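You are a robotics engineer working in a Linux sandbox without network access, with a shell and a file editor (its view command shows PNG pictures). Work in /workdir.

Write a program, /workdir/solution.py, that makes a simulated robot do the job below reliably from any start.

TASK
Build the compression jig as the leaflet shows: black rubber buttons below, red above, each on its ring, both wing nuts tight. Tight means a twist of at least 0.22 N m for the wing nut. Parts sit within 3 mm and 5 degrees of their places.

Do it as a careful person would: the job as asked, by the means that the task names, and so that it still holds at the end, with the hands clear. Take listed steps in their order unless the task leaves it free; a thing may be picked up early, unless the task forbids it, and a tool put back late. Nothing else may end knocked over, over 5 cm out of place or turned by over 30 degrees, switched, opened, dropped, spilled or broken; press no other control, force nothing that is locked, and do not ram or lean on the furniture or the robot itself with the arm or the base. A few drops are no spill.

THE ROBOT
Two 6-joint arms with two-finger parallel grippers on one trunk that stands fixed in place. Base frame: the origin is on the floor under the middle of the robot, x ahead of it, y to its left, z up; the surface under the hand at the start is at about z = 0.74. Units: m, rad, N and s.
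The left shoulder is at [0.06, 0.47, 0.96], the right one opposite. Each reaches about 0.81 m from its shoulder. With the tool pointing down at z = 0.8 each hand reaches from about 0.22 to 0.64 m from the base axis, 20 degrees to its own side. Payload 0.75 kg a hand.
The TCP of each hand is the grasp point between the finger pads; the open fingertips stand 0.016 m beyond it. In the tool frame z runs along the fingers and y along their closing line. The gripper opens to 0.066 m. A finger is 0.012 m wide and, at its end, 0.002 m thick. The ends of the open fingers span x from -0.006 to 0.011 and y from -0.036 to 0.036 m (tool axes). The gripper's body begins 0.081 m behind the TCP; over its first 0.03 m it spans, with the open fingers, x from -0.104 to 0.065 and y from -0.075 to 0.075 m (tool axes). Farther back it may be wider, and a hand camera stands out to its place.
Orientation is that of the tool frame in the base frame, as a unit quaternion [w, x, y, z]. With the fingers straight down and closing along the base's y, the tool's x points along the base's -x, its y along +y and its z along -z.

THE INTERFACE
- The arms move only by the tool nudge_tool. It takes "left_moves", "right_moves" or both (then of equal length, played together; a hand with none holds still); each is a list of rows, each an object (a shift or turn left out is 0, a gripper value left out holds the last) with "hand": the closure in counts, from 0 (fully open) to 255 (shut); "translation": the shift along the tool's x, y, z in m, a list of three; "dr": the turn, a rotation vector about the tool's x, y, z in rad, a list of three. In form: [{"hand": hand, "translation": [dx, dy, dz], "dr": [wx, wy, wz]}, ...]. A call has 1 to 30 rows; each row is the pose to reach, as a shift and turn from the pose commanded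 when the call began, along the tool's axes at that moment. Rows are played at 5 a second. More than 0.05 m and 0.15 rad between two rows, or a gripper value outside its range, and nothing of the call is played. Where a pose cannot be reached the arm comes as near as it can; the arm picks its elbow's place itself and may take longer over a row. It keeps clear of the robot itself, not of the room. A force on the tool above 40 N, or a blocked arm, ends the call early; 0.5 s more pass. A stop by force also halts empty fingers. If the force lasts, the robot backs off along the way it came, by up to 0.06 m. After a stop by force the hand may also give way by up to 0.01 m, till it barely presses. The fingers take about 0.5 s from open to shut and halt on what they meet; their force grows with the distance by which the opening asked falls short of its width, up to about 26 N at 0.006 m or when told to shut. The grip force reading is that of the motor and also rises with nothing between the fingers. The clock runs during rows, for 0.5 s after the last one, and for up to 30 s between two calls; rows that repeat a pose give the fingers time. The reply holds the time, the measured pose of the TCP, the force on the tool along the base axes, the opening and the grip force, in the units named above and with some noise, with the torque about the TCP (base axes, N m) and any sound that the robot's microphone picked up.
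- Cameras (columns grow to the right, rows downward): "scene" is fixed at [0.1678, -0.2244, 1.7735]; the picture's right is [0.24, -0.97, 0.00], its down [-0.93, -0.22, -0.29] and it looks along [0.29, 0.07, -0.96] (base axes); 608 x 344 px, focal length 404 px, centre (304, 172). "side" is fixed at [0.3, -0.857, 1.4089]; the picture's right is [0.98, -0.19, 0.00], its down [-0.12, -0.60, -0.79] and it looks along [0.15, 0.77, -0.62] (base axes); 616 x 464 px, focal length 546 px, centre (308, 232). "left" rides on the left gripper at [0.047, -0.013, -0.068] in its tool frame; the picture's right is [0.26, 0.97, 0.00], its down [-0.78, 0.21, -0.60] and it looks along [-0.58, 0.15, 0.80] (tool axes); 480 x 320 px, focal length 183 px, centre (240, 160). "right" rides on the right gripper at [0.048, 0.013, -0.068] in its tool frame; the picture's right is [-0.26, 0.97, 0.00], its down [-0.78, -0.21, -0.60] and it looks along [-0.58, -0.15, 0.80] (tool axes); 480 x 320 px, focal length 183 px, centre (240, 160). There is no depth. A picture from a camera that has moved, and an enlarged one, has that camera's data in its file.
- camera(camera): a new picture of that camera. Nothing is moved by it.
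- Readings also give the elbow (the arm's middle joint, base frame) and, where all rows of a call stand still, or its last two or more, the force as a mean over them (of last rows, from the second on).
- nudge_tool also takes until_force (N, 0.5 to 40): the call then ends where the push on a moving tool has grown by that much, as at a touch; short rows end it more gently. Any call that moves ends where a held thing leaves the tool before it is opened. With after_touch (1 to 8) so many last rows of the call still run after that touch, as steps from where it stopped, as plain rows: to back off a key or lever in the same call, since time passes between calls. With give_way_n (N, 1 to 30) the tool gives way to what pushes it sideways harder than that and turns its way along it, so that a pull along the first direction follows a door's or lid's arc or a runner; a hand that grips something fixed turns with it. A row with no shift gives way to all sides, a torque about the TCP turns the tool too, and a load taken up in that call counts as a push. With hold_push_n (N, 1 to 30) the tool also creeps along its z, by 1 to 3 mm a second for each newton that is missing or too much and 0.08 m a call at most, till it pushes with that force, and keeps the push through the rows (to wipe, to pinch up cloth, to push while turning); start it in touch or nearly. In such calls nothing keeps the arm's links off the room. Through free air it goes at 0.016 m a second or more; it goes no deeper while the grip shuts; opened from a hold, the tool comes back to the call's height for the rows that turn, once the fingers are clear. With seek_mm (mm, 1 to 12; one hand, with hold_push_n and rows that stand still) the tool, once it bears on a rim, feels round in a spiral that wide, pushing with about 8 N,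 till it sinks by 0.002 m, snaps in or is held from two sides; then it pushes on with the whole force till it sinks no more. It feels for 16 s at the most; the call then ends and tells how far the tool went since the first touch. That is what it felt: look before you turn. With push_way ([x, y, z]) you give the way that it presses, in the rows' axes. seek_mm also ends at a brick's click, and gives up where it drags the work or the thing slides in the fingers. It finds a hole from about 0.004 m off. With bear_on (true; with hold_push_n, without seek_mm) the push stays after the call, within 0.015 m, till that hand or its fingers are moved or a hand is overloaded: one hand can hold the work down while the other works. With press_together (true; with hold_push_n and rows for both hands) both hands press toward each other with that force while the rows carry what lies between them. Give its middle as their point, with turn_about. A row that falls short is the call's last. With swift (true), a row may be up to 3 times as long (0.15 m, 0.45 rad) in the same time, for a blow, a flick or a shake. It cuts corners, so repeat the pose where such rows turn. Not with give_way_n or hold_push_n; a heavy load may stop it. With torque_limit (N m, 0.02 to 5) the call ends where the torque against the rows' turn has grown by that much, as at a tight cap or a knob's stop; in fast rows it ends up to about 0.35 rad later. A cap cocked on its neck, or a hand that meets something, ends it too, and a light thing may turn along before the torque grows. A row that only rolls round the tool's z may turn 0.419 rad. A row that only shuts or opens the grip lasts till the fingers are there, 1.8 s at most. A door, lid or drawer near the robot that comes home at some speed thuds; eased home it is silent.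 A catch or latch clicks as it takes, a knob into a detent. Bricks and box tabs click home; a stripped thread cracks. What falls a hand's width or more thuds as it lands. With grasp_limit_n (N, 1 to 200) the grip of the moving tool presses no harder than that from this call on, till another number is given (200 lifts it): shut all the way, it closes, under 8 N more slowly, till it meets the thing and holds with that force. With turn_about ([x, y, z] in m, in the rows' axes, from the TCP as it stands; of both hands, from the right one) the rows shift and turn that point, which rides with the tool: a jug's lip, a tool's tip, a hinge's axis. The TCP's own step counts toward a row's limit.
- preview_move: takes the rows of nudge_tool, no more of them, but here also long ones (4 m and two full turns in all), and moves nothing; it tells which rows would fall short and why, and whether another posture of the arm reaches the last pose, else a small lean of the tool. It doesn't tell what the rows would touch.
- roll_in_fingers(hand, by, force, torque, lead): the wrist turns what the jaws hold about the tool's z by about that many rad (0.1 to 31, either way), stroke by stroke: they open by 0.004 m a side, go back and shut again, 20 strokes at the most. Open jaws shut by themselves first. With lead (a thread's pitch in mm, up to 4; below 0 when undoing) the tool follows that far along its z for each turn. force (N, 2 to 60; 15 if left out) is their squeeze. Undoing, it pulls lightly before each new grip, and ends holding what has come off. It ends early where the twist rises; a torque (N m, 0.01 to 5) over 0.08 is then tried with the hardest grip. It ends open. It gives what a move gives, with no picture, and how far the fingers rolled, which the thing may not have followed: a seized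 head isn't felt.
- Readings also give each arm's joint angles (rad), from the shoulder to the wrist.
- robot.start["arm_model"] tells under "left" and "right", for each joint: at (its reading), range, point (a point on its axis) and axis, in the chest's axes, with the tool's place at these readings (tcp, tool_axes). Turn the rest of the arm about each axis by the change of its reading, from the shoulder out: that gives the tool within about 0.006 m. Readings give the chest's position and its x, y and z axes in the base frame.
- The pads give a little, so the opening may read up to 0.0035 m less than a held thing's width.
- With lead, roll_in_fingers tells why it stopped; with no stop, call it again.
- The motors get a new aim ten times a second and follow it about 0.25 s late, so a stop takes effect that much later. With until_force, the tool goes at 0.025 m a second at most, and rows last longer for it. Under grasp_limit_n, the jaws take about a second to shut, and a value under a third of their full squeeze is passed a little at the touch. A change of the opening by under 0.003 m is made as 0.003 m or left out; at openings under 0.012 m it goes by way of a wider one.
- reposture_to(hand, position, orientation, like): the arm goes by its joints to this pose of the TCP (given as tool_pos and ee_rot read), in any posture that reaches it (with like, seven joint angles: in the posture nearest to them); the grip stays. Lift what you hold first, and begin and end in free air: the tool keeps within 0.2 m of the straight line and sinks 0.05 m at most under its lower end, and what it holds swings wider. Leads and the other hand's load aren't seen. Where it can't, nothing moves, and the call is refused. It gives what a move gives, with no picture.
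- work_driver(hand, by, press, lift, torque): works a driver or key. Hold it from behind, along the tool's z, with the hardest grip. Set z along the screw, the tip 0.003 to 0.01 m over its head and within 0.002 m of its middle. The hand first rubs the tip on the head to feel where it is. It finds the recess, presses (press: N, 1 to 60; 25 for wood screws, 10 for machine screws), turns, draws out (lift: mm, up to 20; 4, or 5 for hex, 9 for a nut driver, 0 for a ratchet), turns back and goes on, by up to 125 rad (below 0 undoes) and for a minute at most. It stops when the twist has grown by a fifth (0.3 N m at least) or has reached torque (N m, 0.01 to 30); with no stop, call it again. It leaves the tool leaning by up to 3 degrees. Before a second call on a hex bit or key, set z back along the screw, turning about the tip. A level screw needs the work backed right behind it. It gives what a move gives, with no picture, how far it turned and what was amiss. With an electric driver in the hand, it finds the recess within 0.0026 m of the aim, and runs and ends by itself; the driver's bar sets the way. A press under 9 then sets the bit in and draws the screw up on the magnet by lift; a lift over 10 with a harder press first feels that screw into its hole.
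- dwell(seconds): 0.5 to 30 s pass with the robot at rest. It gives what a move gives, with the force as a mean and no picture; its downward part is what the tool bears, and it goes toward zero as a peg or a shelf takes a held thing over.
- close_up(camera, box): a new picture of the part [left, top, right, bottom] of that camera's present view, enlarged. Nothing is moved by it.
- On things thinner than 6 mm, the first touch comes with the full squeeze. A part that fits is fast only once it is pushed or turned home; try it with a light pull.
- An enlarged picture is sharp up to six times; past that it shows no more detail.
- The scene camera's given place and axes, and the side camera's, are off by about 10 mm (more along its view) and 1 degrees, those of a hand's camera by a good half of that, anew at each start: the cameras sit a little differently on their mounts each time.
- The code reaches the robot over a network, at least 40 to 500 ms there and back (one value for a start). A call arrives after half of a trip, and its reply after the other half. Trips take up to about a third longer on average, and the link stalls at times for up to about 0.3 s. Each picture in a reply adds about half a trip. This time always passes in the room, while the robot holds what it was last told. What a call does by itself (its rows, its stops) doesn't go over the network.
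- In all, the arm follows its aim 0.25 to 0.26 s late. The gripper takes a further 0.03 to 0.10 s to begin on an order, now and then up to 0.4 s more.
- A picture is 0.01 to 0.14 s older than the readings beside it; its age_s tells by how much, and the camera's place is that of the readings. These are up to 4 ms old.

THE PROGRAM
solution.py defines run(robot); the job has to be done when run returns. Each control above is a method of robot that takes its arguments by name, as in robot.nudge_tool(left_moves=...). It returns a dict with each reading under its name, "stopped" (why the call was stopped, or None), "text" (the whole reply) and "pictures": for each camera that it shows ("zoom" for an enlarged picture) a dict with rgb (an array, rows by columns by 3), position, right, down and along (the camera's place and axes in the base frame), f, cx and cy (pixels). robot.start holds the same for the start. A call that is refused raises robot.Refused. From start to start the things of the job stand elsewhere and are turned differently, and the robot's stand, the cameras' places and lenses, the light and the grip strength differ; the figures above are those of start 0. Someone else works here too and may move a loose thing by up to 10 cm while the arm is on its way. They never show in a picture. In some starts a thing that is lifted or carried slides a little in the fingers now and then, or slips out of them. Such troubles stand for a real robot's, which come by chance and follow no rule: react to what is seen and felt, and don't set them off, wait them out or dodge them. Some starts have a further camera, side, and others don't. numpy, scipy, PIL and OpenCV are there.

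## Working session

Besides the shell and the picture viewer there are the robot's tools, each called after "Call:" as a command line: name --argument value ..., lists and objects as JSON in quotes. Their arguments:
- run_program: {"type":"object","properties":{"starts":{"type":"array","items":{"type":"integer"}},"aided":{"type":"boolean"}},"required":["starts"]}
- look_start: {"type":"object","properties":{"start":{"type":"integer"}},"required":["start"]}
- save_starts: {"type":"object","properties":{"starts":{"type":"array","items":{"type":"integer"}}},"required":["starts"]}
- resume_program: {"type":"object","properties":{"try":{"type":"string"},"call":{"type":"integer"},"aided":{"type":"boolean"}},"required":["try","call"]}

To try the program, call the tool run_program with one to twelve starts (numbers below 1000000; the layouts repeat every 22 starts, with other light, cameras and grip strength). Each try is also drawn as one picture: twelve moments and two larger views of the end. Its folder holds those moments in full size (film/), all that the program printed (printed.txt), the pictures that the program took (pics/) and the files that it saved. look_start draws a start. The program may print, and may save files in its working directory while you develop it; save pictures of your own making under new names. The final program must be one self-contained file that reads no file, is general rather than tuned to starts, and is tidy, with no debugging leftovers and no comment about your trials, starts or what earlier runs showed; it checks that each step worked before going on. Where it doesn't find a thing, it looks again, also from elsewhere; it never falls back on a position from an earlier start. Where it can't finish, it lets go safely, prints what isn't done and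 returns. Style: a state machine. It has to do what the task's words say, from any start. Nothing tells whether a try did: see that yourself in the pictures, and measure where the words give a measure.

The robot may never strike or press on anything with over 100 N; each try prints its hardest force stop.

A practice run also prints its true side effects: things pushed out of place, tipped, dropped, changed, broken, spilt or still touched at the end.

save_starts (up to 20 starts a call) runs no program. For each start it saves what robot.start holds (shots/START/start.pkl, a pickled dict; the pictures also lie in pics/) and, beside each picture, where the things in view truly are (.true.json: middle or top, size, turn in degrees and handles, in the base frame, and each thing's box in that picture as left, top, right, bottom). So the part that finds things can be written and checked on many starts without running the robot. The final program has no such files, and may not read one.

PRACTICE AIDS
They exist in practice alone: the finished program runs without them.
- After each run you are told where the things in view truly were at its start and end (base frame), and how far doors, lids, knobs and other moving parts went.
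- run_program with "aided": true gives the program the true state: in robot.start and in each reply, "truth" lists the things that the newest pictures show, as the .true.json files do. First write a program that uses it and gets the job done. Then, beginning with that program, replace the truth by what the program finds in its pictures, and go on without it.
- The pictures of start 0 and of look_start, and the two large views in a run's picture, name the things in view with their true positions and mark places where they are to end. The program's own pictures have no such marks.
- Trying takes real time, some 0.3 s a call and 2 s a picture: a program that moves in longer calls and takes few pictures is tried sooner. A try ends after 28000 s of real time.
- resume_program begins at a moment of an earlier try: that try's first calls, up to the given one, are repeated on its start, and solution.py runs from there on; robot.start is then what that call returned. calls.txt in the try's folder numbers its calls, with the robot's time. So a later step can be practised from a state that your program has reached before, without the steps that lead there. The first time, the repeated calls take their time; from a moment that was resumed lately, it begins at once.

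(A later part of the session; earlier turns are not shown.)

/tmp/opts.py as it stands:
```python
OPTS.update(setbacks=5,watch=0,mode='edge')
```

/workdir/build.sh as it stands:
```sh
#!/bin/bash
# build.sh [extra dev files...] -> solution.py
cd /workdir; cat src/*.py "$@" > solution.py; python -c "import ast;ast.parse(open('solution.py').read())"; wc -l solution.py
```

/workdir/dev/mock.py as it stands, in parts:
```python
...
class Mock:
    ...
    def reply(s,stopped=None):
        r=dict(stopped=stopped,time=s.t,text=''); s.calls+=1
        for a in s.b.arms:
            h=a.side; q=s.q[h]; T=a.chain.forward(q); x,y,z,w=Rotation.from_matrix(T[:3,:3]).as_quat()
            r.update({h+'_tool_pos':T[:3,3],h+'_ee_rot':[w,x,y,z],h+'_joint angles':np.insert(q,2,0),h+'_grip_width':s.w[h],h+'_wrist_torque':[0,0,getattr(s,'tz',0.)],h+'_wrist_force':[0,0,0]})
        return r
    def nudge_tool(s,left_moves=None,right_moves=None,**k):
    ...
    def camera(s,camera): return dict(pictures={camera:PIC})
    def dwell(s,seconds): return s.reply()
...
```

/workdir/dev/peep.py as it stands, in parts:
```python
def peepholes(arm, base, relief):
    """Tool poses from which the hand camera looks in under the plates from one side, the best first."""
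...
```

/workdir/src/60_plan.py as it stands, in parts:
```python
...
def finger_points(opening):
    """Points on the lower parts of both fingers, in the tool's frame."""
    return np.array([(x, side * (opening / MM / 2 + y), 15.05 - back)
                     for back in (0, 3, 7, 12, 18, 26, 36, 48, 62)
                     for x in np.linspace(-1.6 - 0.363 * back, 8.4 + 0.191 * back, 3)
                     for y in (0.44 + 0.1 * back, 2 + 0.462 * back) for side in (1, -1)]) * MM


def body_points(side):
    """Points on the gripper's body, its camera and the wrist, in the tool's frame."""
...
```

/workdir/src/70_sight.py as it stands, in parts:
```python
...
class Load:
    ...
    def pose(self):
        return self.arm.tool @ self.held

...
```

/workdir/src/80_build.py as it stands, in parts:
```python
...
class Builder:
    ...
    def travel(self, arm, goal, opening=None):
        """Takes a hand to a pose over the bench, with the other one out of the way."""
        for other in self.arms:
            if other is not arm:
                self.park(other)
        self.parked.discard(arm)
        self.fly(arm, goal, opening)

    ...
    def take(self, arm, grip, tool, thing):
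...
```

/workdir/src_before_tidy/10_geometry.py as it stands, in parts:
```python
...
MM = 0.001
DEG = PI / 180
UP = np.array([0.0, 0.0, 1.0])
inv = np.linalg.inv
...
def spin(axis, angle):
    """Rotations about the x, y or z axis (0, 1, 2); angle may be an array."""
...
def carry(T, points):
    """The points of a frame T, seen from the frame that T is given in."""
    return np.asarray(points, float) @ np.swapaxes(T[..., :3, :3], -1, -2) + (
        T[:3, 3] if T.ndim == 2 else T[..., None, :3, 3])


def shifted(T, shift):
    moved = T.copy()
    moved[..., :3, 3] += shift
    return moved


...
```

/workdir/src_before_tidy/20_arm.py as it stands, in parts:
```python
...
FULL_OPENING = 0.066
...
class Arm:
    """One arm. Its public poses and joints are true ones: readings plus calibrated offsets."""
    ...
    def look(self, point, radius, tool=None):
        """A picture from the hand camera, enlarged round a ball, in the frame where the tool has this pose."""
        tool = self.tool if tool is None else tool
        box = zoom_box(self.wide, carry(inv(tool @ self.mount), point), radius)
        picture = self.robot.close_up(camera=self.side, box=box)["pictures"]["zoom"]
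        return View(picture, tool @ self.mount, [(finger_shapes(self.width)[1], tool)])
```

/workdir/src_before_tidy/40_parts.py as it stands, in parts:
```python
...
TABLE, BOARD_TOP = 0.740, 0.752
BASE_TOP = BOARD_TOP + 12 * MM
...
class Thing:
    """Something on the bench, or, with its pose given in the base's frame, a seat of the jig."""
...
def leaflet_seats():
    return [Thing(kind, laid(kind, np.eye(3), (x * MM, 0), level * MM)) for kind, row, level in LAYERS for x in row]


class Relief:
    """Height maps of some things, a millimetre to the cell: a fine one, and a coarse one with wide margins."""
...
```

```bash
cd /workdir && cat > dev/watch.py <<'EOF'


def run(robot):
    t = [x for x in robot.camera(camera='scene')['truth']]
    B = [x for x in t if x['name'].startswith('compression jig base')][0]
    base = pose(B['centre'][:2] + [BASE_TOP], spin(2, B['yaw'] * DEG))
    arm = Arm(robot, 'right')
    board = Thing('board', pose([0.395, -0.19, BOARD_TOP]))
    relief = Relief([board, Thing('beam', pose()), Thing('base', base), Thing('leaflet', pose([0.6, -0.235, TABLE]))] + [Thing(s.kind, base @ s.pose) for s in leaflet_seats()])
    robot.nudge_tool(right_moves=[dict(translation=[0, 0, -0.03]), dict(translation=[0, 0, -0.06], hand=0)])
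    arm.take(robot.dwell(seconds=0.5)); arm.aim = arm.read.copy()
    P = peepholes(arm, base, relief); print(len(P))
    cloud = np.vstack([finger_points(FULL_OPENING), body_points('right')])
    arm.travel(shifted(P[0], UP * 8 * MM), relief, cloud, 40 * MM, opening=FULL_OPENING, pace=0.035, turn=0.22)
    for k in range(7):
        out = {}
        for cam in ('right', 'scene', 'side'):
            try:
                r = robot.camera(camera=cam)
            except robot.Refused:
                continue
            for x in r['truth']:
                if 'button' in x['name']:
                    p = carry(inv(base), np.array(x['centre'])) * 1e3
                    out['%s%+.0f' % (x['name'][0], p[0] / 36)] = (p[0] - 36 * round(p[0] / 36), p[1])
        view = arm.look(carry(base, UP * 16 * MM), 0.07)
        cv2.imwrite('u%d.png' % k, view.rgb[..., ::-1])
        print(k, arm.reply.get('time'), ' '.join('%s[%.1f,%.1f]' % (k, *v) for k, v in sorted(out.items())))
        arm.take(robot.dwell(seconds=25))
EOF
./build.sh dev/peep.py dev/watch.py; cat runs/033_start131/printed.txt runs/034_start131/printed.txt runs/035_start131/printed.txt | cut -c1-300 | head -30; tail -5 runs/032_start131/calls.txt | cut -c1-200; sed -n 1040,1070p runs/032_start131/calls.txt | cut -c1-160
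```

```text
2440 solution.py
Traceback (most recent call last):
  File "solution.py", line 8, in run
    print(round(r['time']), ' '.join('%s%s' % (x['name'][:3], (R @ (np.array(x['centre'][:2]) - B[0]['centre'][:2]) * 1e3).round(1).tolist()) for x in t if x['name'][:3] in ('red', 'bla')).replace(', ', ','))
                ~^^^^^^^^
KeyError: 'time'
0 red[180.2,-253.2] red[215.5,-272.0] red[125.6,-398.6]
12 red[180.2,-253.2] red[215.5,-272.0] red[125.6,-398.6]
24 red[180.2,-253.2] red[215.5,-272.0] red[125.6,-398.6]
36 red[180.2,-253.2] red[215.5,-272.0] red[125.6,-398.6]
48 red[180.2,-253.2] red[215.5,-272.0] red[125.6,-398.6]
60 red[180.2,-253.2] red[215.5,-272.0] red[125.6,-398.6]
72 red[180.2,-253.2] red[215.5,-272.0] red[125.6,-398.6]
84 red[180.2,-253.2] red[215.5,-272.0] red[125.6,-398.6]
96 red[180.2,-253.2] red[215.5,-272.0] red[125.6,-398.6]
-1  28
0  28
20  28
40  28
60  28
80  28
100  28
1183 1846.9 s nudge_tool
1184 1847.1 s close_up
1185 1848.5 s nudge_tool
1186 1850.6 s nudge_tool
1187 1855.8 s nudge_tool
1040 1664.2 s nudge_tool
1041 1665.1 s nudge_tool
1042 1666.0 s nudge_tool
1043 1666.9 s nudge_tool
1044 1667.8 s nudge_tool
1045 1668.7 s nudge_tool
1046 1669.6 s nudge_tool
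1047 1670.5 s nudge_tool
1048 1671.3 s nudge_tool
1049 1672.2 s nudge_tool
1050 1673.1 s nudge_tool
1051 1673.3 s close_up
1052 1674.3 s nudge_tool
1053 1675.2 s nudge_tool
1054 1676.1 s nudge_tool
1055 1677.0 s nudge_tool
1056 1677.2 s close_up
1057 1678.5 s nudge_tool
1058 1679.3 s nudge_tool
1059 1680.2 s nudge_tool
1060 1681.1 s nudge_tool
1061 1682.0 s nudge_tool
1062 1683.0 s nudge_tool
1063 1683.1 s close_up
1064 1684.1 s nudge_tool
1065 1685.5 s nudge_tool
1066 1687.0 s nudge_tool
1067 1688.3 s nudge_tool
1068 1691.0 s nudge_tool
1069 1691.1 s close_up
1070 1694.2 s nudge_tool
```

Call:
resume_program --try "032_start131" --call 1067 --aided true

```text
start 131: the program ran to its end; ended at 1883 s after 41 calls; force stops 0; side effects: none; picture: runs/037_start131/film.png
truly, at the start (base frame, m): compression jig base middle [0.441, -0.16, 0.79], turned 106.0 degrees; brass spacer middle [0.257, -0.238, 0.757], turned 89.0 degrees; brass spacer middle [0.308, 0.09, 0.757], turned 174.0 degrees; black rubber button middle [0.307, -0.349, 0.758], turned 145.0 degrees; black rubber button middle [0.448, -0.526, 0.758], turned -53.0 degrees; black rubber button middle [0.248, -0.413, 0.758], turned -14.0 degrees; pressure plate middle [0.415, 0.04, 0.766], turned -90.0 degrees; brass spacer middle [0.319, 0.151, 0.757], turned 136.0 degrees; brass spacer middle [0.287, 0.035, 0.757], turned 111.0 degrees; red rubber button middle [0.326, -0.211, 0.758], turned -168.0 degrees; red rubber button middle [0.395, -0.414, 0.758], turned 152.0 degrees; red rubber button middle [0.34, -0.503, 0.758], turned 130.0 degrees; pressure plate middle [0.5, 0.04, 0.766], turned -90.0 degrees; thick washer middle [0.48, -0.35, 0.762], turned -90.0 degrees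; thick washer middle [0.48, -0.41, 0.762], turned -90.0 degrees; wing nut middle [0.436, -0.329, 0.76], turned 90.0 degrees
truly, at the end (base frame, m): compression jig base middle [0.363, -0.083, 0.79], turned 118.0 degrees; brass spacer middle [0.33, -0.022, 0.789], turned 101.0 degrees; brass spacer middle [0.396, -0.145, 0.789], turned 141.0 degrees; black rubber button middle [0.363, -0.083, 0.77], turned 128.0 degrees; black rubber button middle [0.379, -0.114, 0.77], turned -58.0 degrees; black rubber button middle [0.35, -0.05, 0.77], turned 88.0 degrees; pressure plate middle [0.363, -0.084, 0.78], turned 118.0 degrees; brass spacer middle [0.33, -0.021, 0.769], turned 142.0 degrees; red rubber button middle [0.379, -0.115, 0.79], turned -96.0 degrees; red rubber button middle [0.346, -0.051, 0.79], turned -166.0 degrees; red rubber button middle [0.364, -0.083, 0.79], turned -172.0 degrees; pressure plate middle [0.363, -0.084, 0.8], turned -62.0 degrees; thick washer middle [0.331, -0.021, 0.807], turned -78.0 degrees; thick washer middle [0.395, -0.145, 0.806], turned -69.0 degrees; wing nut middle [0.396, -0.145, 0.818], turned -16.0 degrees; wing nut middle [0.33, -0.022, 0.819], turned 10.0 degrees
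305
0 1695.4 b+0[0.0,0.0] b-1[1.1,0.4] r+1[0.2,-0.0] r-0[-0.5,-0.9] r-1[0.2,0.9]
1 1722.2 b+0[0.0,0.0] b+1[-0.8,-4.0] b-1[1.1,0.4] r+1[0.2,-0.0] r-0[-0.5,-0.9] r-1[0.2,0.9]
2 1749.1 b+0[0.0,0.0] b+1[-0.8,-4.0] b-1[1.1,0.4] r+1[0.2,-0.0] r-0[-0.5,-0.9] r-1[0.2,0.9]
3 1776.0 b+0[0.0,0.0] b+1[-0.8,-4.0] b-1[1.1,0.4] r+1[0.2,-0.0] r-0[-0.5,-0.9] r-1[0.2,0.9]
4 1802.8 b+0[0.0,0.0] b+1[-0.8,-4.0] b-1[1.1,0.4] r+1[0.2,-0.0] r-0[-0.5,-0.9] r-1[0.2,0.9]
5 1829.6 b+0[0.0,0.0] b+1[-0.8,-4.0] b-1[1.1,0.4] r+1[0.2,-0.0] r-0[-0.5,-0.9] r-1[0.2,0.9]
6 1856.5 b+0[0.0,0.0] b+1[-0.8,-4.0] b-1[1.1,0.4] r+1[0.2,-0.0] r-0[-0.5,-0.9] r-1[0.2,0.9]
```

```bash
cd /workdir && cat dev/mk.sh; ls dev; cat dev/trace.py | head -150
```

```text
#!/bin/bash
# mk.sh "setbacks=2,built=5" [run_dir call]
cd /workdir; echo "OPTS.update($1)" > /tmp/opts.py
if [ -n "$2" ]; then python - "$2" "$3" >> /tmp/opts.py <<'P'
import sys,base64,zlib
print("OPTS.update(call=%d,snap=%r)"%(int(sys.argv[2]),base64.b64encode(zlib.compress(open('runs/%s/snap%04d.pkl'%(sys.argv[1],int(sys.argv[2])),'rb').read())).decode()))
P
fi
./build.sh dev/trace.py $EXTRA /tmp/opts.py; python -m pyflakes solution.py 2>/dev/null | head
a1.py
a2.py
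a3.py
a4.py
a5.py
a6.py
a7.py
b1.py
b2.py
b3.py
bench0.pkl
bench1.pkl
bench10.pkl
bench11.pkl
bench12.pkl
bench15.pkl
bench16.pkl
bench18.pkl
bench19.pkl
bench2.pkl
bench3.pkl
bench33.pkl
bench4.pkl
bench46.pkl
bench6.pkl
bench7.pkl
bench8.pkl
bench9.pkl
brief.py
btn.py
btn2.py
btn3.py
c1.py
c2.py
drift.py
e1.py
e2.py
fit0.py
kin.py
lib.py
log5.pkl
m1.py
m2.py
m3.py
m4.py
mk.sh
mock.py
peep.py
plot.py
scr.py
seatstat.py
sub.py
t_edge.py
t_first.py
t_held.py
t_loose.py
t_ov.py
t_plan.py
t_stud.py
t_survey.py
t_tint.py
t_why.py
tr.sh
trace.py
v1.py
v2.py
v3.py
v4.py
v5.py
v6.py
v7.py
v8.py
watch.py
x1.py
x2.py
x3.py
x4.py
x5.py
x6.py
x_common.py
x_nut.py
x_tips.py


# ================= dev trace =================
import pickle, time, traceback
np.set_printoptions(precision=1, suppress=True, linewidth=200)
KIND = dict(brass='spacer', thick='washer', red='red', black='black', wing='nut', pressure='plate', compression='base')
G = dict(t=0.0, calls=0, truth=[], n=0, builder=None)
class Tap:
    def __init__(s, r): s.r = r; s.Refused = r.Refused; s.start = r.start
    def __getattr__(s, name):
        f = getattr(s.r, name)
        def g(**k):
            out = f(**k); G['calls'] += 1; G['t'] = out.get('time', G['t'])
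            for h in ('left', 'right'):
                if h + '_moves' in k or k.get('hand') == h:
                    r = lambda n, m=1, d=2: (np.array(out[h + '_' + n]) * m).round(d).tolist()
                    print(G['calls'], '%.1f' % G['t'], h[0], len(k.get(h + '_moves', [])), 'p', r('tool_pos', 1e3, 1), 'F', r('wrist_force'), 'T', r('wrist_torque'), 'w', r('grip_width', 1e3), 'q', r('joint angles', 1, 3), (out['stopped'] or '')[:90], file=FULL, flush=True)
            if out.get('pictures'): G['truth'] = out.get('truth') or []
            if out.get('stopped'): say('  STOP', name, out['stopped'])
            if 'sound' in out.get('text', '').lower() or 'thud' in out.get('text', ''): say('  SOUND', [l for l in out['text'].split('\n') if 'ound' in l or 'thud' in l])
            if 'short' in out.get('text', ''): say('  SHORT', [l[:200] for l in out['text'].split('\n') if 'short' in l])
            return out
        return g
LOG, FULL = open('trace.txt', 'a'), open('full.txt', 'a')
def say(*a): print('%4.0f #%d' % (G['t'], G['calls']), *a, file=LOG, flush=True)
def err(kind, T):
    c = [t for t in G['truth'] if KIND.get(t['name'].split()[0]) == kind]
    if not c: return ''
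    t = min(c, key=lambda t: norm(T[:3, 3] - t['centre'])); e = (T[:3, 3] - t['centre']) * 1e3
    if kind == 'base': return 'err%s yaw%.1f' % (e[:2], wrap(yaw_of(T) / DEG - t['yaw'], 90))
    return 'err%s tilt%.0f/%.0f' % (e, lean_of(T) / DEG, min(t['tilt'], 180 - t['tilt'])) if norm(e) < 40 else 'notruth'
def shot(name, v, items, others=()):
    im = v.rgb.copy(); G['n'] += 1
    for (shape, T), c in zip(items, [(255, 0, 0), (0, 200, 0), (0, 0, 255)] * 9):
        for u in v.outline(shape, T, others, gap=6)[1]: im[int(u[1] + .5):int(u[1] + 2.5), int(u[0] + .5):int(u[0] + 2.5)] = c
    cv2.imwrite('s%04d_%s.jpg' % (G['calls'], name), im[..., ::-1])
    VIEWS.append((G['calls'], name, v.camera, v.f, v.centre, [(T) for _, T in items], G['truth'], [(name_of(s), T) for s, T in others], v.blockers[0][1], LAST['width'], LAST.get('base')))
VIEWS = []
def name_of(shape): return ([k for k, s in SHAPES.items() if s is shape] + ['x'])[0]
def wrapf(owner, name, after=None, before=None):
    f = owner[name] if isinstance(owner, dict) else getattr(owner, name)
    def g(*a, **k):
        if before: before(*a, **k)
        out = f(*a, **k)
        if after: after(out, *a, **k)
        return out
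    g.__name__ = name
    owner.__setitem__(name, g) if isinstance(owner, dict) else setattr(owner, name, g)
LAST = {}
def _look(v, arm, *a, **k): LAST['width'] = arm.width; LAST['view'] = v; LAST['fits'] = []
wrapf(Arm, 'look', _look)
def _fit(out, self, sights, *a, **k):
    self.others = sights[0][2]
    if sights[0][1] is not SHAPES['stud'] and sights[0][1] not in RIM_LINES: LAST.setdefault('fits', []).append(self)
wrapf(Fit, '__init__', _fit)
def best(T=None):
    F = [f for f in LAST['fits'] if T is None or np.allclose(f.pose[:3, :3], T[:3, :3])] or LAST['fits']
    return max(F, key=lambda f: f.trust) if F else None
def seen(tag, kind, T=None, extra=''):
    f = best(T)
    if f is None: say('  ', tag, kind, 'NO FIT'); shot(tag + '_' + kind, LAST['view'], []); return
    shot(tag + '_' + kind, LAST['view'], [(SHAPES[kind], f.pose)], f.others)
    say('  ', tag, kind, 'trust%.2f' % f.trust, extra or '%s %s' % (f.pose[:3, 3] * 1e3, err(kind, f.pose)))
def guarded(owner, name, report):
    f = getattr(owner, name)
    def g(*a, **k):
        try: out = f(*a, **k)
        except Setback: report(None, *a, **k); raise
        report(out, *a, **k); return out
    setattr(owner, name, g)
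guarded(Builder, 'sight_base', lambda o, b, arm, *a: seen('base', 'base', o) or o is None or LAST.__setitem__('base', o))
guarded(Builder, 'sight_loose', lambda o, b, arm, t, again: seen('loose', t.kind, t.pose) or (o or 0) > .7 or say('     sure', o))
guarded(Builder, 'sight_seated', lambda o, b, arm, base, s: seen('seated', s.kind, None, o and 'off%s %s' % ((carry(inv(base), o.place) - s.place) * 1e3, err(s.kind, o.pose))))
guarded(Builder, 'sight_nut', lambda o, b, arm, base, s: seen('nut', 'nut', None, o is not None and 'foot %.1f inbase%s yaw%.0f %s' % (s.corners[:, 2].min() * 1e3, carry(inv(base), o[:3, 3]) * 1e3, yaw_of(s.pose) / DEG, err('nut', o))))
guarded(Builder, 'sight_stack', lambda o, b, arm, base, s: seen('stack', 'plate', None, o is not None and 'turn %.1f %s' % (wrap(yaw_of(o) - yaw_of(base)) / DEG, err('base', o))))
def _roll(o, arm, a):
    if arm.width > .03: return
    tz = arm.reading('wrist_torque')[2]; x = ''
    if tz > .3 and OPTS.get('watch', 1):
        b = G['builder']; seat = min(b.slack_nuts(), key=lambda s: norm(carry(b.bench.base.pose, s.place) - arm.tool[:3, 3])); v = arm.look(carry(b.bench.base.pose, seat.place), .06); B = LAST['base']
        fb = best_fit(v, SHAPES['base'], [B @ pose(seat.place * [1, 0, 0], spin(2, -k * 4 * DEG)) @ pose(-seat.place * [1, 0, 0]) for k in range(8)], .004, [.003] * 3 + [.01, .01, .1], b.obstructions(arm, arm.tool))
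        shot('roll', v, [(SHAPES['base'], fb.pose)]); x = 'base yaw %.1f (%.2f) true %s' % (wrap(yaw_of(fb.pose) - yaw_of(B)) / DEG, fb.trust, [(t['name'][:4], t['yaw']) for t in G['truth'] if t['name'][:4] in ('wing', 'comp')])
    say('     roll %.0f' % (a / DEG), 'Tz', tz, 'q6 %.0f lag %.3f' % (arm.q[5] / DEG, arm.aim[5] - arm.read[5]), 'w%.1f' % (arm.width * 1e3), x)
wrapf(Arm, 'roll', _roll)
def _held(o, l, *a):
    if o is None: return say('   held: width', l.arm.width * 1e3)
    seen('held', l.kind, None, 'H%s pitch%.0f w%.1f %s%s' % (l.held[:3, 3] * 1e3, l.grip.angle(l.held) / DEG, l.arm.width * 1e3, err(l.kind, l.pose),
         ' inbase%s' % (carry(inv(LAST['base']), carry(l.arm.tool, l.foot)) * 1e3) if 'base' in LAST and norm(l.pose[:3, 3] - LAST['base'][:3, 3]) < .12 else ''))
guarded(Load, 'sight', _held)
wrapf(Calibration, 'add_view', lambda o, c, arm: seen('cal', 'base', None, '%s off%s mount%s res%.1f %s' % (arm.side, arm.offsets * 1e3, difference(arm.mount, NOMINAL_MOUNT[arm.side])[:3] * 1e3, abs(c.misses(c.solution)[27:]).max() if c.sightings else -1, err('base', c.base))))
def _take(b, arm, grip, tool, t): say('   take', t.kind, arm.side, 'grip', GRIPS[t.kind].index(grip) if grip in GRIPS[t.kind] else 'scoop%s w%.0f sink%.0f bank%.0f tipz%.1f' % (np.array(grip.closing), grip.width * 1e3, grip.sink * 1e3, grip.bank[2, 1] / DEG, carry(tool, grip.fingers)[:, 2].min() * 1e3), 'lean%.0f' % (np.arcsin(tool[2, 0]) / DEG), 'q', arm.chain.inverse(tool)); LAST['tool'] = tool
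wrapf(Builder, 'take', before=_take)
def _shut(o, arm, f):
    if f < 12 or 8 < arm.width * 1e3 < 13: v = arm.look(FINGERTIP, 28 * MM, pose()); shot('shut_nut', v, [])
wrapf(Arm, 'shut', _shut)
wrapf(Arm, 'shut', lambda o, arm, f: say('   shut w%.1f' % (o * 1e3), 'miss', arm.miss(LAST['tool'], FINGERTIP)[:3] * 1e3 if 'tool' in LAST else ''))
def _settle(o, arm, goal, point=FINGERTIP, **k): say('   settled', arm.miss(goal, point) * [1e3, 1e3, 1e3, 57, 57, 57])
wrapf(Arm, 'settle', _settle)
_follow = Arm.follow
MOVES = []
def _fol(arm, waypoints, **k):
    start, aim0, st = arm.read.copy(), arm.aim.copy(), arm.slack.state.copy(); out = _follow(arm, waypoints, **k)
    MOVES.append(dict(call=G['calls'], side=arm.side, start=start, aim0=aim0, goal=np.array(waypoints)[-1] - arm.offsets, read=arm.read.copy(), aim=arm.aim.copy(), k=k, slack=st, payload=arm.payload, known=arm.aim_known, n=len(waypoints), offsets=arm.offsets.copy()))
    return out
Arm.follow = _fol
def _end(b):
    t = b.robot.camera(camera='scene').get('truth') or []; B = [x for x in t if x['name'].startswith('compression')]
    if B:
        T = inv(pose(B[0]['centre'][:2] + [BASE_TOP], spin(2, B[0]['yaw'] * DEG)))
        say('   FINAL', ' '.join('%s%s' % (x['name'][:3], (carry(T, np.array(x['centre'])) * 1e3).round().astype(int).tolist()) for x in t if x is not B[0]).replace(', ', ','))
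def _survey(o, b, *a):
    say('   survey', len(b.loose), [(t.kind, (t.place * 1e3).round().tolist(), e) for t in b.loose for e in [round(lean_of(t.pose) / DEG)] if e > 5 or t.place[2] < .755 or len(b.loose) < 6], 'base', state_of(b.base.pose) * [1e3, 1e3, 57.3])
wrapf(Bench, 'survey', _survey)
def snapshot(b):
    keep = [(o, o.robot) for o in [b, b.bench] + b.arms]
    for o, _ in keep: o.robot = None
    try:
        import io
        class P(pickle.Pickler):
            def persistent_id(s, o):
                if isinstance(o, Shape) and name_of(o) != 'x': return ('shape', name_of(o))
                if isinstance(o, Grip):
                    for k, gs in GRIPS.items():
                        if o in gs: return ('grip', k, gs.index(o))
                if isinstance(o, type) and o.__name__ in globals() and globals()[o.__name__] is o and o.__module__ == Builder.__module__: return ('class', o.__name__)
        f = io.BytesIO(); route = b.route; b.route = None; wides = [a.wide for a in b.arms]; replies = [a.reply for a in b.arms]
        for a in b.arms: a.wide = {k: (v if k != 'rgb' else np.broadcast_to(np.uint8(0), (320, 480, 0))) for k, v in a.wide.items()}; a.reply = {k: v for k, v in a.reply.items() if k != 'pictures'}
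        P(f).dump(b); b.route = route
        for a, w, r in zip(b.arms, wides, replies): a.wide, a.reply = w, r
        open('snap%04d.pkl' % G['calls'], 'wb').write(f.getvalue())
    except Exception as e: say('nosnap', repr(e))
    for o, r in keep: o.robot = r
def restore(data):
    import io
    class U(pickle.Unpickler):
        def persistent_load(s, p): return SHAPES[p[1]] if p[0] == 'shape' else GRIPS[p[1]][p[2]] if p[0] == 'grip' else globals()[p[1]]
    return U(io.BytesIO(data)).load()
def _state(name):
    def before(b):
        say(name.upper(), *([b.bench.open_seats()[0].kind] if name == 'choose' and b.bench.open_seats() else []))
        if name == 'choose': snapshot(b)
        if name == 'drag': say('   ', b.pull[0].side, 'shift', b.pull[3] * 1e3, 'from', state_of(b.bench.base.pose) * [1e3, 1e3, 57.3]); LAST['tool'] = b.pull[1]
        if name in ('seat', 'set_down'): say('    lean%.0f' % (np.arcsin(b.planned[2, 0]) / DEG), 'q', b.load.arm.chain.inverse(b.planned))
        if name == 'recover' and b.setbacks > OPTS.get('setbacks', 99): raise KeyboardInterrupt
        if name == 'choose' and len(b.bench.built) >= OPTS.get('built', 99): raise KeyboardInterrupt
    wrapf(Builder, name, before=before)
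for _n in 'survey calibrate choose drag fetch set_down seat inspect screw search recover finish give_up'.split(): _state(_n)
_init = Setback.__init__
Setback.__init__ = lambda s, m: (_init(s, m), say('!! SETBACK', m))[0]
OPTS = {}
```

```bash
cd /workdir && grep -n -i "stroke\|screw" runs/031_start41/trace.txt | tail -30 | cut -c1-420
```

```text
(no output)
```

```bash
cd /workdir; ls runs/031_start41 | head; ls runs/*/trace.txt | tail -30; tail -25 dev/trace.py | cut -c1-250
```

```text
calls.txt
film
film.png
full.txt
moves.pkl
pics
printed.txt
s0022_cal_base.jpg
s0024_cal_base.jpg
s0026_cal_base.jpg
runs/028_start23/trace.txt
runs/028_start24/trace.txt
runs/028_start26/trace.txt
runs/028_start27/trace.txt
runs/028_start30/trace.txt
runs/028_start32/trace.txt
runs/028_start37/trace.txt
runs/028_start40/trace.txt
runs/028_start41/trace.txt
runs/029_start26/trace.txt
runs/030_start15/trace.txt
runs/030_start18/trace.txt
runs/030_start19/trace.txt
runs/030_start2/trace.txt
runs/030_start24/trace.txt
runs/030_start37/trace.txt
runs/030_start40/trace.txt
runs/030_start41/trace.txt
runs/030_start46/trace.txt
runs/030_start59/trace.txt
runs/030_start62/trace.txt
runs/030_start63/trace.txt
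runs/031_start15/trace.txt
runs/031_start19/trace.txt
runs/031_start37/trace.txt
runs/031_start41/trace.txt
runs/031_start59/trace.txt
runs/031_start63/trace.txt
runs/031_start81/trace.txt
runs/031_start85/trace.txt
        if G.get('checked'): return None
        G['checked'] = 1; return b.survey
    G['checked'] = 0; b.wanted = c[:1]; b.route = Route(b.arms, b.bench, c[0].kind, None, b.chance, ignore=b.wanted)
    return b.fetch
def run(robot):
    tap = Tap(robot); t0 = time.process_time()
    try:
        if 'snap' in OPTS:
            import base64, zlib
            b = restore(zlib.decompress(base64.b64decode(OPTS['snap']))); G['calls'] = OPTS['call']
            for o in [b, b.bench] + b.arms: o.robot = tap
            b.bench.__dict__.setdefault('slab', b.bench.board)
            for a in b.arms: a.wide['rgb'] = np.zeros((320, 480, 3), np.uint8)
            b.survey = lambda first=[1]: (b.__dict__.pop('survey'), b.choose)[1]
        else:
            b = Builder(tap); mode = OPTS.get('modes', {}).get(int(round(robot.start['left_tool_pos'][0] * 1e3)), OPTS.get('mode'))
            if mode == 'tips': b.choose = lambda: tips_choose(b)
            elif mode == 'edge': G['choose'] = Builder.choose; Builder.choose = edge_choose
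            elif mode: b.bench.only = mode.split()
        G['builder'] = b; b.run()
    except KeyboardInterrupt: say('STOPPED BY OPTS')
    except Exception: say(traceback.format_exc()); print('CRASH')
    try: _end(G['builder'])
    except Exception: say(traceback.format_exc())
    say('END cpu %.0f' % (time.process_time() - t0)); pickle.dump(VIEWS, open('views.pkl', 'wb')); pickle.dump(MOVES, open('moves.pkl', 'wb'))
```

```bash
cd /workdir && awk '/SCREW/{p=1} p' runs/029_start26/trace.txt | grep -v "settled\|shut w\|roll 180\|roll 17[0-9]\|roll 16[0-9]" | tail -150 | cut -c1-130 | awk '{ if ($3=="roll") printf "%s:%s/%s ", $1,$4,$6; else print "\n" $0 }' | grep -v '^$' | cut -c1-900
```

```text
1423:23/0.21 
1427 #836    nut nut trust0.87 foot 47.0 inbase[-69.9  -0.3  57.6] yaw-2 err[5.5 4.4 2.1] tilt0/0
1436:18/0.22 1437:18/0.12 1438:18/0.19 1439:18/0.2 1440:18/0.14 1441:18/0.13 1442:18/0.17 1443:18/0.11 1444:18/0.14 1445:18/0.15 1446:18/0.17 1447:5/0.19 
1451 #855    nut nut trust0.86 foot 46.8 inbase[-70.2   0.2  56.6] yaw178 err[5.3 4.7 1.7] tilt0/0
1462:18/0.13 1463:18/0.09 1464:18/0.1 1465:18/0.1 1466:18/0.16 1467:18/0.14 1468:18/0.16 1469:18/0.19 1470:18/0.18 1471:18/0.15 1472:18/0.15 1472:4/0.1 
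1476 #874 CHOOSE
1476 #874 SCREW
1480 #876    stack plate trust0.82 turn 0.2 err[4.7 3.4] yaw-0.1
1480 #877    nut nut trust0.85 foot 45.9 inbase[69.8  0.3 56.4] yaw165 notruth
1483 #879    nut nut trust0.87 foot 46.4 inbase[69.9 -0.4 57. ] yaw166 notruth
1495:18/0.12 1496:18/0.1 1497:18/0.13 1498:18/0.14 1499:18/0.16 1500:18/0.13 1501:18/0.12 1502:18/0.14 1503:18/0.12 1504:18/0.11 1505:18/0.15 1506:4/0.17 
1510 #899 CHOOSE
1510 #899 SCREW
1514 #901    stack plate trust0.88 turn -0.9 err[4.7 2.7] yaw0.1
1514 #902    nut nut trust0.87 foot 45.6 inbase[-70.3   1.6  54.5] yaw-6 err[5.  4.8 1.3] tilt0/0
1518 #904    nut nut trust0.84 foot 46.0 inbase[-70.2   1.6  54.8] yaw-6 err[5.1 4.7 1.7] tilt0/0
1526:18/0.13 1527:18/0.12 1528:18/0.09 1529:18/0.12 1530:18/0.17 1531:18/0.16 1532:18/0.18 1533:18/0.16 1534:18/0.17 1535:18/0.16 1536:18/0.23 
1539 #921 CHOOSE
1539 #921 SCREW
1543 #923    stack plate trust0.85 turn -0.0 err[4.6 3. ] yaw0.1
1543 #924    nut nut trust0.86 foot 45.3 inbase[69.7  0.9 55.4] yaw-13 notruth
1546 #926    nut nut trust0.85 foot 46.1 inbase[70.2  0.7 56.3] yaw-13 notruth
1555:18/0.1 1556:18/0.14 1557:18/0.24 1558:18/0.28 1559:3/0.22 1560:3/0.26 1561:3/0.22 1562:18/0.29 1563:3/0.26 1564:3/0.24 1565:3/0.24 1566:18/0.33 1567:3/0.33 1568:3/0.36 1569:3/0.27 1570:3/0.35 
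1570 #947    stack plate trust0.84 turn -0.3 err[5.7 3. ] yaw-0.2
1571:3/0.31 1572:3/0.35 1573:3/0.42 1574:3/0.39 
1574 #952    stack plate trust0.92 turn -0.3 err[5.7 3. ] yaw-0.5
1575:3/0.35 1576:3/0.41 1577:3/0.45 1578:3/0.42 
1578 #957    stack plate trust0.94 turn -0.2 err[5.6 3.1] yaw0.3
1579:3/0.37 1580:3/0.38 1582:3/0.35 1583:3/0.44 
1583 #962    stack plate trust0.93 turn 0.0 err[5.7 3.4] yaw0.3
1585:3/0.46 1586:3/0.5 1587:3/0.67 1588:3/0.95 
1588 #967    stack plate trust0.94 turn -0.7 err[5.8 3.3] yaw0.7
1591 #969 CHOOSE
1591 #969 SCREW
1596 #971    stack plate trust0.92 turn -0.5 err[4.9 2.7] yaw0.1
1596 #972    nut nut trust0.89 foot 45.1 inbase[-70.    1.3  54.9] yaw-174 err[5.  3.9 1.8] tilt0/0
1599 #974    nut nut trust0.88 foot 45.9 inbase[-69.5   1.2  55.8] yaw-175 err[5.4 3.7 2.7] tilt0/0
1608:18/0.04 1609:18/0.37 1610:3/0.34 1611:3/0.86 1612:3/0.66 
1612 #984    stack plate trust0.91 turn -2.8 err[4.5 3.5] yaw0.4
1615 #986 CHOOSE
1615 #986 SCREW
1617 #988    stack plate trust0.92 turn -0.0 err[4.8 3.5] yaw0.4
1617 #989    nut nut trust0.88 foot 45.1 inbase[-70.    0.8  55.3] yaw-176 err[5.4 4.6 1.5] tilt0/0
1621 #991    nut nut trust0.84 foot 45.9 inbase[-69.5   0.6  56.4] yaw-176 err[5.9 4.3 2.6] tilt0/0
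1629:6/0.16 1630:6/0.16 1631:6/0.07 1632:6/0.16 1633:6/0.32 1634:3/0.62 1635:3/0.35 1636:3/0.37 
1636 #1004    stack plate trust0.91 turn -0.4 err[4.7 3.1] yaw-0.1
1637:3/0.61 1638:3/0.78 
1638 #1007    stack plate trust0.91 turn -1.6 err[4.9 3.3] yaw0.3
1642 #1009 CHOOSE
1642 #1009 SCREW
1645 #1011    stack plate trust0.92 turn 0.1 err[5.1 2.6] yaw0.4
1645 #1012    nut nut trust0.88 foot 44.9 inbase[69.7  0.6 55.3] yaw-157 notruth
1648 #1014    nut nut trust0.88 foot 45.8 inbase[70.1  0.6 56.5] yaw-157 notruth
1657:6/0.16 1658:6/0.13 1659:6/0.1 1660:6/0.16 1661:6/0.28 1662:3/0.2 1663:3/0.28 1664:3/0.52 1666:3/0.58 1666:3/0.83 
1666 #1029    stack plate trust0.89 turn -1.6 err[5.  2.9] yaw-0.2
1670 #1031 CHOOSE
1670 #1031 FINISH
1676 #1033    FINAL bra[70,0,25] bra[-69,0,5] bla[36,-1,6] bla[1,-1,6] bla[-34,0,6] pre[0,0,36] bra[-70,1,25] bra[69,0,5] red[0,-1
1676 #1033 END cpu 8
```

```bash
cd /workdir && cat dev/btn2.py; python dev/btn2.py '029_start26*'; python dev/btn2.py '030*'; python dev/btn2.py '028*'
```

```text
import sys,pickle,glob,numpy as np
sys.path.insert(0,'.')
import solution as S
for run in sys.argv[1:]:
  for d in sorted(glob.glob('runs/'+run)):
    V=pickle.load(open(d+'/views.pkl','rb')); rows=[]
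    for v in V:
        call,name,truth=v[0],v[1],v[6]
        B=[x for x in truth if x['name'].startswith('compression')]
        if not B: continue
        T=np.linalg.inv(S.pose(B[0]['centre'][:2]+[S.BASE_TOP],S.spin(2,B[0]['yaw']*S.DEG)))
        P=[(x['name'][:3],S.carry(T,np.array(x['centre']))*1e3) for x in truth if x['name'][:3] in('red','bla')]
        P=[(n,p) for n,p in P if abs(p[0])<50 and abs(p[1])<12 and (p[2]<8 or 22<p[2]<28)]
        offs={(n,int(round(p[0]/36))):np.array([p[0]-36*round(p[0]/36),p[1]]) for n,p in P}
        if len(offs)==6: rows.append((call,B[0]['yaw'],np.array([offs[k] for k in sorted(offs)])))
    if not rows: continue
    print(d,len(rows))
    u=[rows[0]]
    for r in rows[1:]:
        if not np.allclose(r[2],u[-1][2]): u.append(r)
    for ch in np.array_split(np.arange(len(u)),5):
        if len(ch): 
            m=np.mean([u[i][2] for i in ch],0)
            print('  %4d-%4d n%2d yaw%6.1f '%(u[ch[0]][0],u[ch[-1]][0],len(ch),u[ch[-1]][1]),' '.join('[%4.1f,%4.1f]'%tuple(x) for x in m))
runs/029_start26 53
   618- 694 n 6 yaw 174.0  [ 1.2,-0.1] [ 1.0,-0.1] [-0.3, 0.0] [ 1.2,-0.4] [ 0.4,-0.6] [ 0.6,-0.9]
   704- 788 n 6 yaw 174.0  [ 1.3, 0.5] [ 1.0, 0.1] [-0.3,-0.1] [ 1.2,-0.3] [ 0.4,-0.5] [ 0.6,-0.7]
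   806- 876 n 6 yaw 174.0  [ 1.8, 0.2] [ 1.0,-0.2] [ 0.3,-0.8] [ 1.0,-0.9] [ 0.1,-1.0] [ 0.3,-1.0]
   901- 967 n 6 yaw 171.0  [ 1.0, 0.2] [ 1.0, 0.1] [-0.5,-0.3] [-0.0, 1.4] [ 0.1,-0.5] [ 0.3,-0.2]
   971-1029 n 5 yaw 165.0  [ 1.3, 0.2] [ 1.0, 0.0] [-0.4, 0.1] [-0.1, 2.1] [ 0.1,-0.4] [ 0.3, 0.6]
runs/028_start22 73
   400- 594 n 3 yaw  10.0  [-1.7,-0.5] [ 0.2, 1.0] [ 0.6, 0.3] [-0.5, 0.3] [-0.5, 1.1] [-0.3, 0.8]
   622- 635 n 2 yaw  11.0  [-1.2,-0.2] [ 0.3, 1.5] [ 0.7, 0.3] [-0.5, 0.7] [ 0.2, 1.0] [-0.3, 0.5]
   653- 664 n 2 yaw  11.0  [-1.7, 0.2] [ 0.3, 1.5] [ 0.9, 1.0] [-0.6, 0.5] [ 0.2, 1.0] [-0.1, 1.2]
   673- 683 n 2 yaw  11.0  [-1.8,-0.3] [ 0.3, 1.5] [ 0.8, 0.5] [-0.6, 0.5] [ 0.2, 1.0] [-0.1, 1.2]
   694- 721 n 2 yaw  12.0  [-1.9,-0.1] [ 0.3, 1.5] [ 0.9, 0.3] [-0.7, 0.6] [-0.8, 1.2] [-0.1, 0.5]
runs/028_start23 80
   438- 641 n 3 yaw -55.0  [ 0.1,-0.1] [-0.0,-1.2] [-0.1, 0.1] [-0.3, 1.0] [-0.4, 0.7] [-1.0,-0.1]
   654- 703 n 3 yaw -55.0  [-0.1,-0.4] [-0.0,-1.2] [-0.8,-0.3] [-0.6, 1.2] [-0.8, 0.6] [-1.0,-0.1]
   722- 741 n 3 yaw -55.0  [ 0.2, 0.6] [-0.1,-0.7] [ 0.1, 0.4] [-0.2, 1.8] [ 0.0, 1.2] [-0.7, 1.0]
   750- 759 n 2 yaw -55.0  [ 0.4, 0.5] [-0.2,-1.1] [ 0.2, 0.3] [-0.2, 1.5] [ 0.2, 1.1] [-0.6, 0.9]
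   769- 790 n 2 yaw -55.0  [ 0.4, 0.5] [-0.2,-1.1] [ 0.2, 0.3] [-0.5, 1.1] [ 0.2, 1.1] [-0.9, 0.4]
runs/028_start26 70
   418- 442 n 3 yaw 176.0  [ 0.9, 0.0] [ 1.0, 0.1] [ 0.1, 0.4] [ 0.9, 0.0] [ 0.0,-0.3] [ 0.1,-0.3]
   473- 522 n 3 yaw 176.0  [ 0.9,-0.1] [ 1.0, 0.1] [ 0.1,-0.5] [ 0.9,-0.4] [ 0.1,-1.0] [ 0.5,-1.5]
   632- 641 n 2 yaw 175.0  [ 1.8, 0.5] [ 1.0, 0.1] [ 0.1, 0.1] [ 1.9, 0.0] [ 1.0, 0.1] [ 1.2,-0.8]
   652- 663 n 2 yaw 175.0  [ 1.3, 1.0] [ 1.0, 0.1] [-0.4, 0.1] [ 1.4,-0.0] [ 0.5, 0.0] [ 0.7,-0.8]
   694- 703 n 2 yaw 174.0  [ 0.8,-0.2] [ 1.0,-0.4] [-0.8,-0.3] [ 0.8,-0.2] [ 0.1,-1.0] [ 0.3,-1.2]
runs/028_start27 81
   343- 425 n 4 yaw   3.0  [-1.1,-0.1] [-0.0,-0.0] [-1.0,-0.1] [-0.1,-0.1] [-0.7, 1.3] [-1.4, 0.7]
   428- 534 n 4 yaw   3.0  [-0.1,-0.4] [-0.0,-0.2] [-1.0,-0.6] [-0.1,-0.4] [ 0.0, 0.5] [-0.9, 0.4]
   631- 651 n 3 yaw   3.0  [-0.1,-1.0] [ 0.0, 0.0] [-1.0,-0.6] [-0.1,-1.0] [ 0.0, 0.0] [-0.9, 0.4]
   662- 680 n 3 yaw   3.0  [-0.4,-0.8] [-0.0,-0.3] [-0.3,-0.5] [ 0.6,-0.8] [-0.3, 0.4] [-0.3, 0.5]
   691- 708 n 3 yaw   3.0  [-0.1,-0.1] [ 0.0,-0.0] [ 0.0,-0.2] [ 0.9,-0.2] [ 0.0, 0.3] [ 0.1, 1.1]
runs/028_start30 75
   460- 552 n 2 yaw  86.0  [-0.7, 0.9] [-1.1, 0.9] [-0.9,-0.6] [-0.6, 0.4] [-0.0, 0.0] [-0.4,-0.5]
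   679- 688 n 2 yaw  86.0  [-0.2, 1.5] [-0.6, 1.0] [ 0.1, 0.5] [-0.2, 1.0] [ 0.4, 1.0] [ 0.1, 0.5]
   697- 716 n 2 yaw  86.0  [-0.2, 1.5] [-0.6, 1.0] [-0.4, 0.5] [-0.2, 1.5] [ 0.4, 1.0] [ 0.1, 0.5]
   725- 747 n 2 yaw  86.0  [-0.2, 1.0] [-1.0, 0.4] [-0.4,-0.0] [-0.2, 1.0] [-0.0, 0.5] [ 0.1, 0.0]
   765- 765 n 1 yaw  86.0  [-0.1, 0.5] [-1.1, 0.9] [-0.9,-0.6] [-0.1, 0.5] [ 0.0, 0.0] [ 0.1,-0.5]
runs/028_start32 96
   415- 518 n 4 yaw -11.0  [ 0.5,-0.8] [ 0.8, 1.2] [-0.5, 0.8] [ 0.8, 0.3] [ 0.0, 0.0] [ 0.3, 0.7]
   577- 789 n 4 yaw -10.0  [ 0.7,-0.6] [ 0.8, 0.9] [-0.2, 0.4] [ 0.1, 0.3] [ 0.2, 0.3] [-0.1,-0.3]
   800- 821 n 3 yaw  -9.0  [ 0.7,-0.7] [ 1.0, 0.2] [-0.5,-0.2] [-0.1,-0.2] [ 0.0,-0.0] [-0.3,-1.2]
   830- 850 n 3 yaw  -8.0  [ 1.1,-0.9] [ 1.0, 0.2] [ 0.1, 0.1] [ 0.6,-0.0] [ 0.7, 0.1] [ 0.2,-0.6]
   861- 881 n 3 yaw  -8.0  [ 0.8,-0.9] [ 0.9, 0.5] [-0.4, 0.3] [-0.0,-0.0] [ 0.3, 0.0] [-0.2,-0.7]
runs/028_start37 63
   384- 414 n 2 yaw 149.0  [ 0.5, 0.8] [-0.2, 2.2] [-0.2, 0.5] [ 0.5, 0.8] [ 0.0, 0.0] [-0.3,-0.1]
   439- 471 n 2 yaw 149.0  [-0.1,-0.1] [ 0.3, 1.4] [ 0.4,-0.3] [ 1.0,-0.0] [ 0.5,-0.9] [-0.1,-0.6]
   498- 498 n 1 yaw 149.0  [ 0.2,-0.5] [ 0.3, 1.4] [ 0.4,-0.3] [ 1.0,-0.0] [ 0.5,-0.9] [-0.5,-0.8]
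   520- 520 n 1 yaw 149.0  [ 0.2,-0.5] [ 0.3, 1.4] [ 0.4,-0.3] [ 1.0,-0.0] [ 0.5,-0.9] [ 0.4,-0.3]
   534- 534 n 1 yaw 149.0  [ 0.2,-0.5] [ 0.3, 1.4] [ 0.4,-0.3] [ 1.0,-0.0] [ 0.5,-0.9] [-0.5,-0.8]
runs/028_start41 40
   416- 416 n 1 yaw -14.0  [ 0.8, 0.5] [-0.2, 1.0] [-1.1, 0.5] [-0.1, 0.3] [ 0.0,-0.0] [-0.1, 0.7]
   447- 447 n 1 yaw -14.0  [ 0.8, 0.5] [-0.2, 1.0] [-0.1, 0.7] [-0.1, 0.3] [ 0.0,-0.0] [-0.1, 0.7]
   479- 479 n 1 yaw -14.0  [ 0.8, 0.5] [-0.5, 1.9] [-1.1, 0.5] [-0.4, 1.2] [ 0.0,-0.0] [-0.1, 0.7]
   519- 519 n 1 yaw -14.0  [ 0.8, 0.5] [-0.5, 1.9] [-1.1, 0.5] [-0.4, 1.2] [-1.0,-0.2] [-0.1, 0.7]
   524- 524 n 1 yaw -14.0  [ 0.8, 0.5] [-0.5, 1.9] [-0.1, 0.7] [-0.4, 1.2] [ 0.0,-0.0] [-0.1, 0.7]
```

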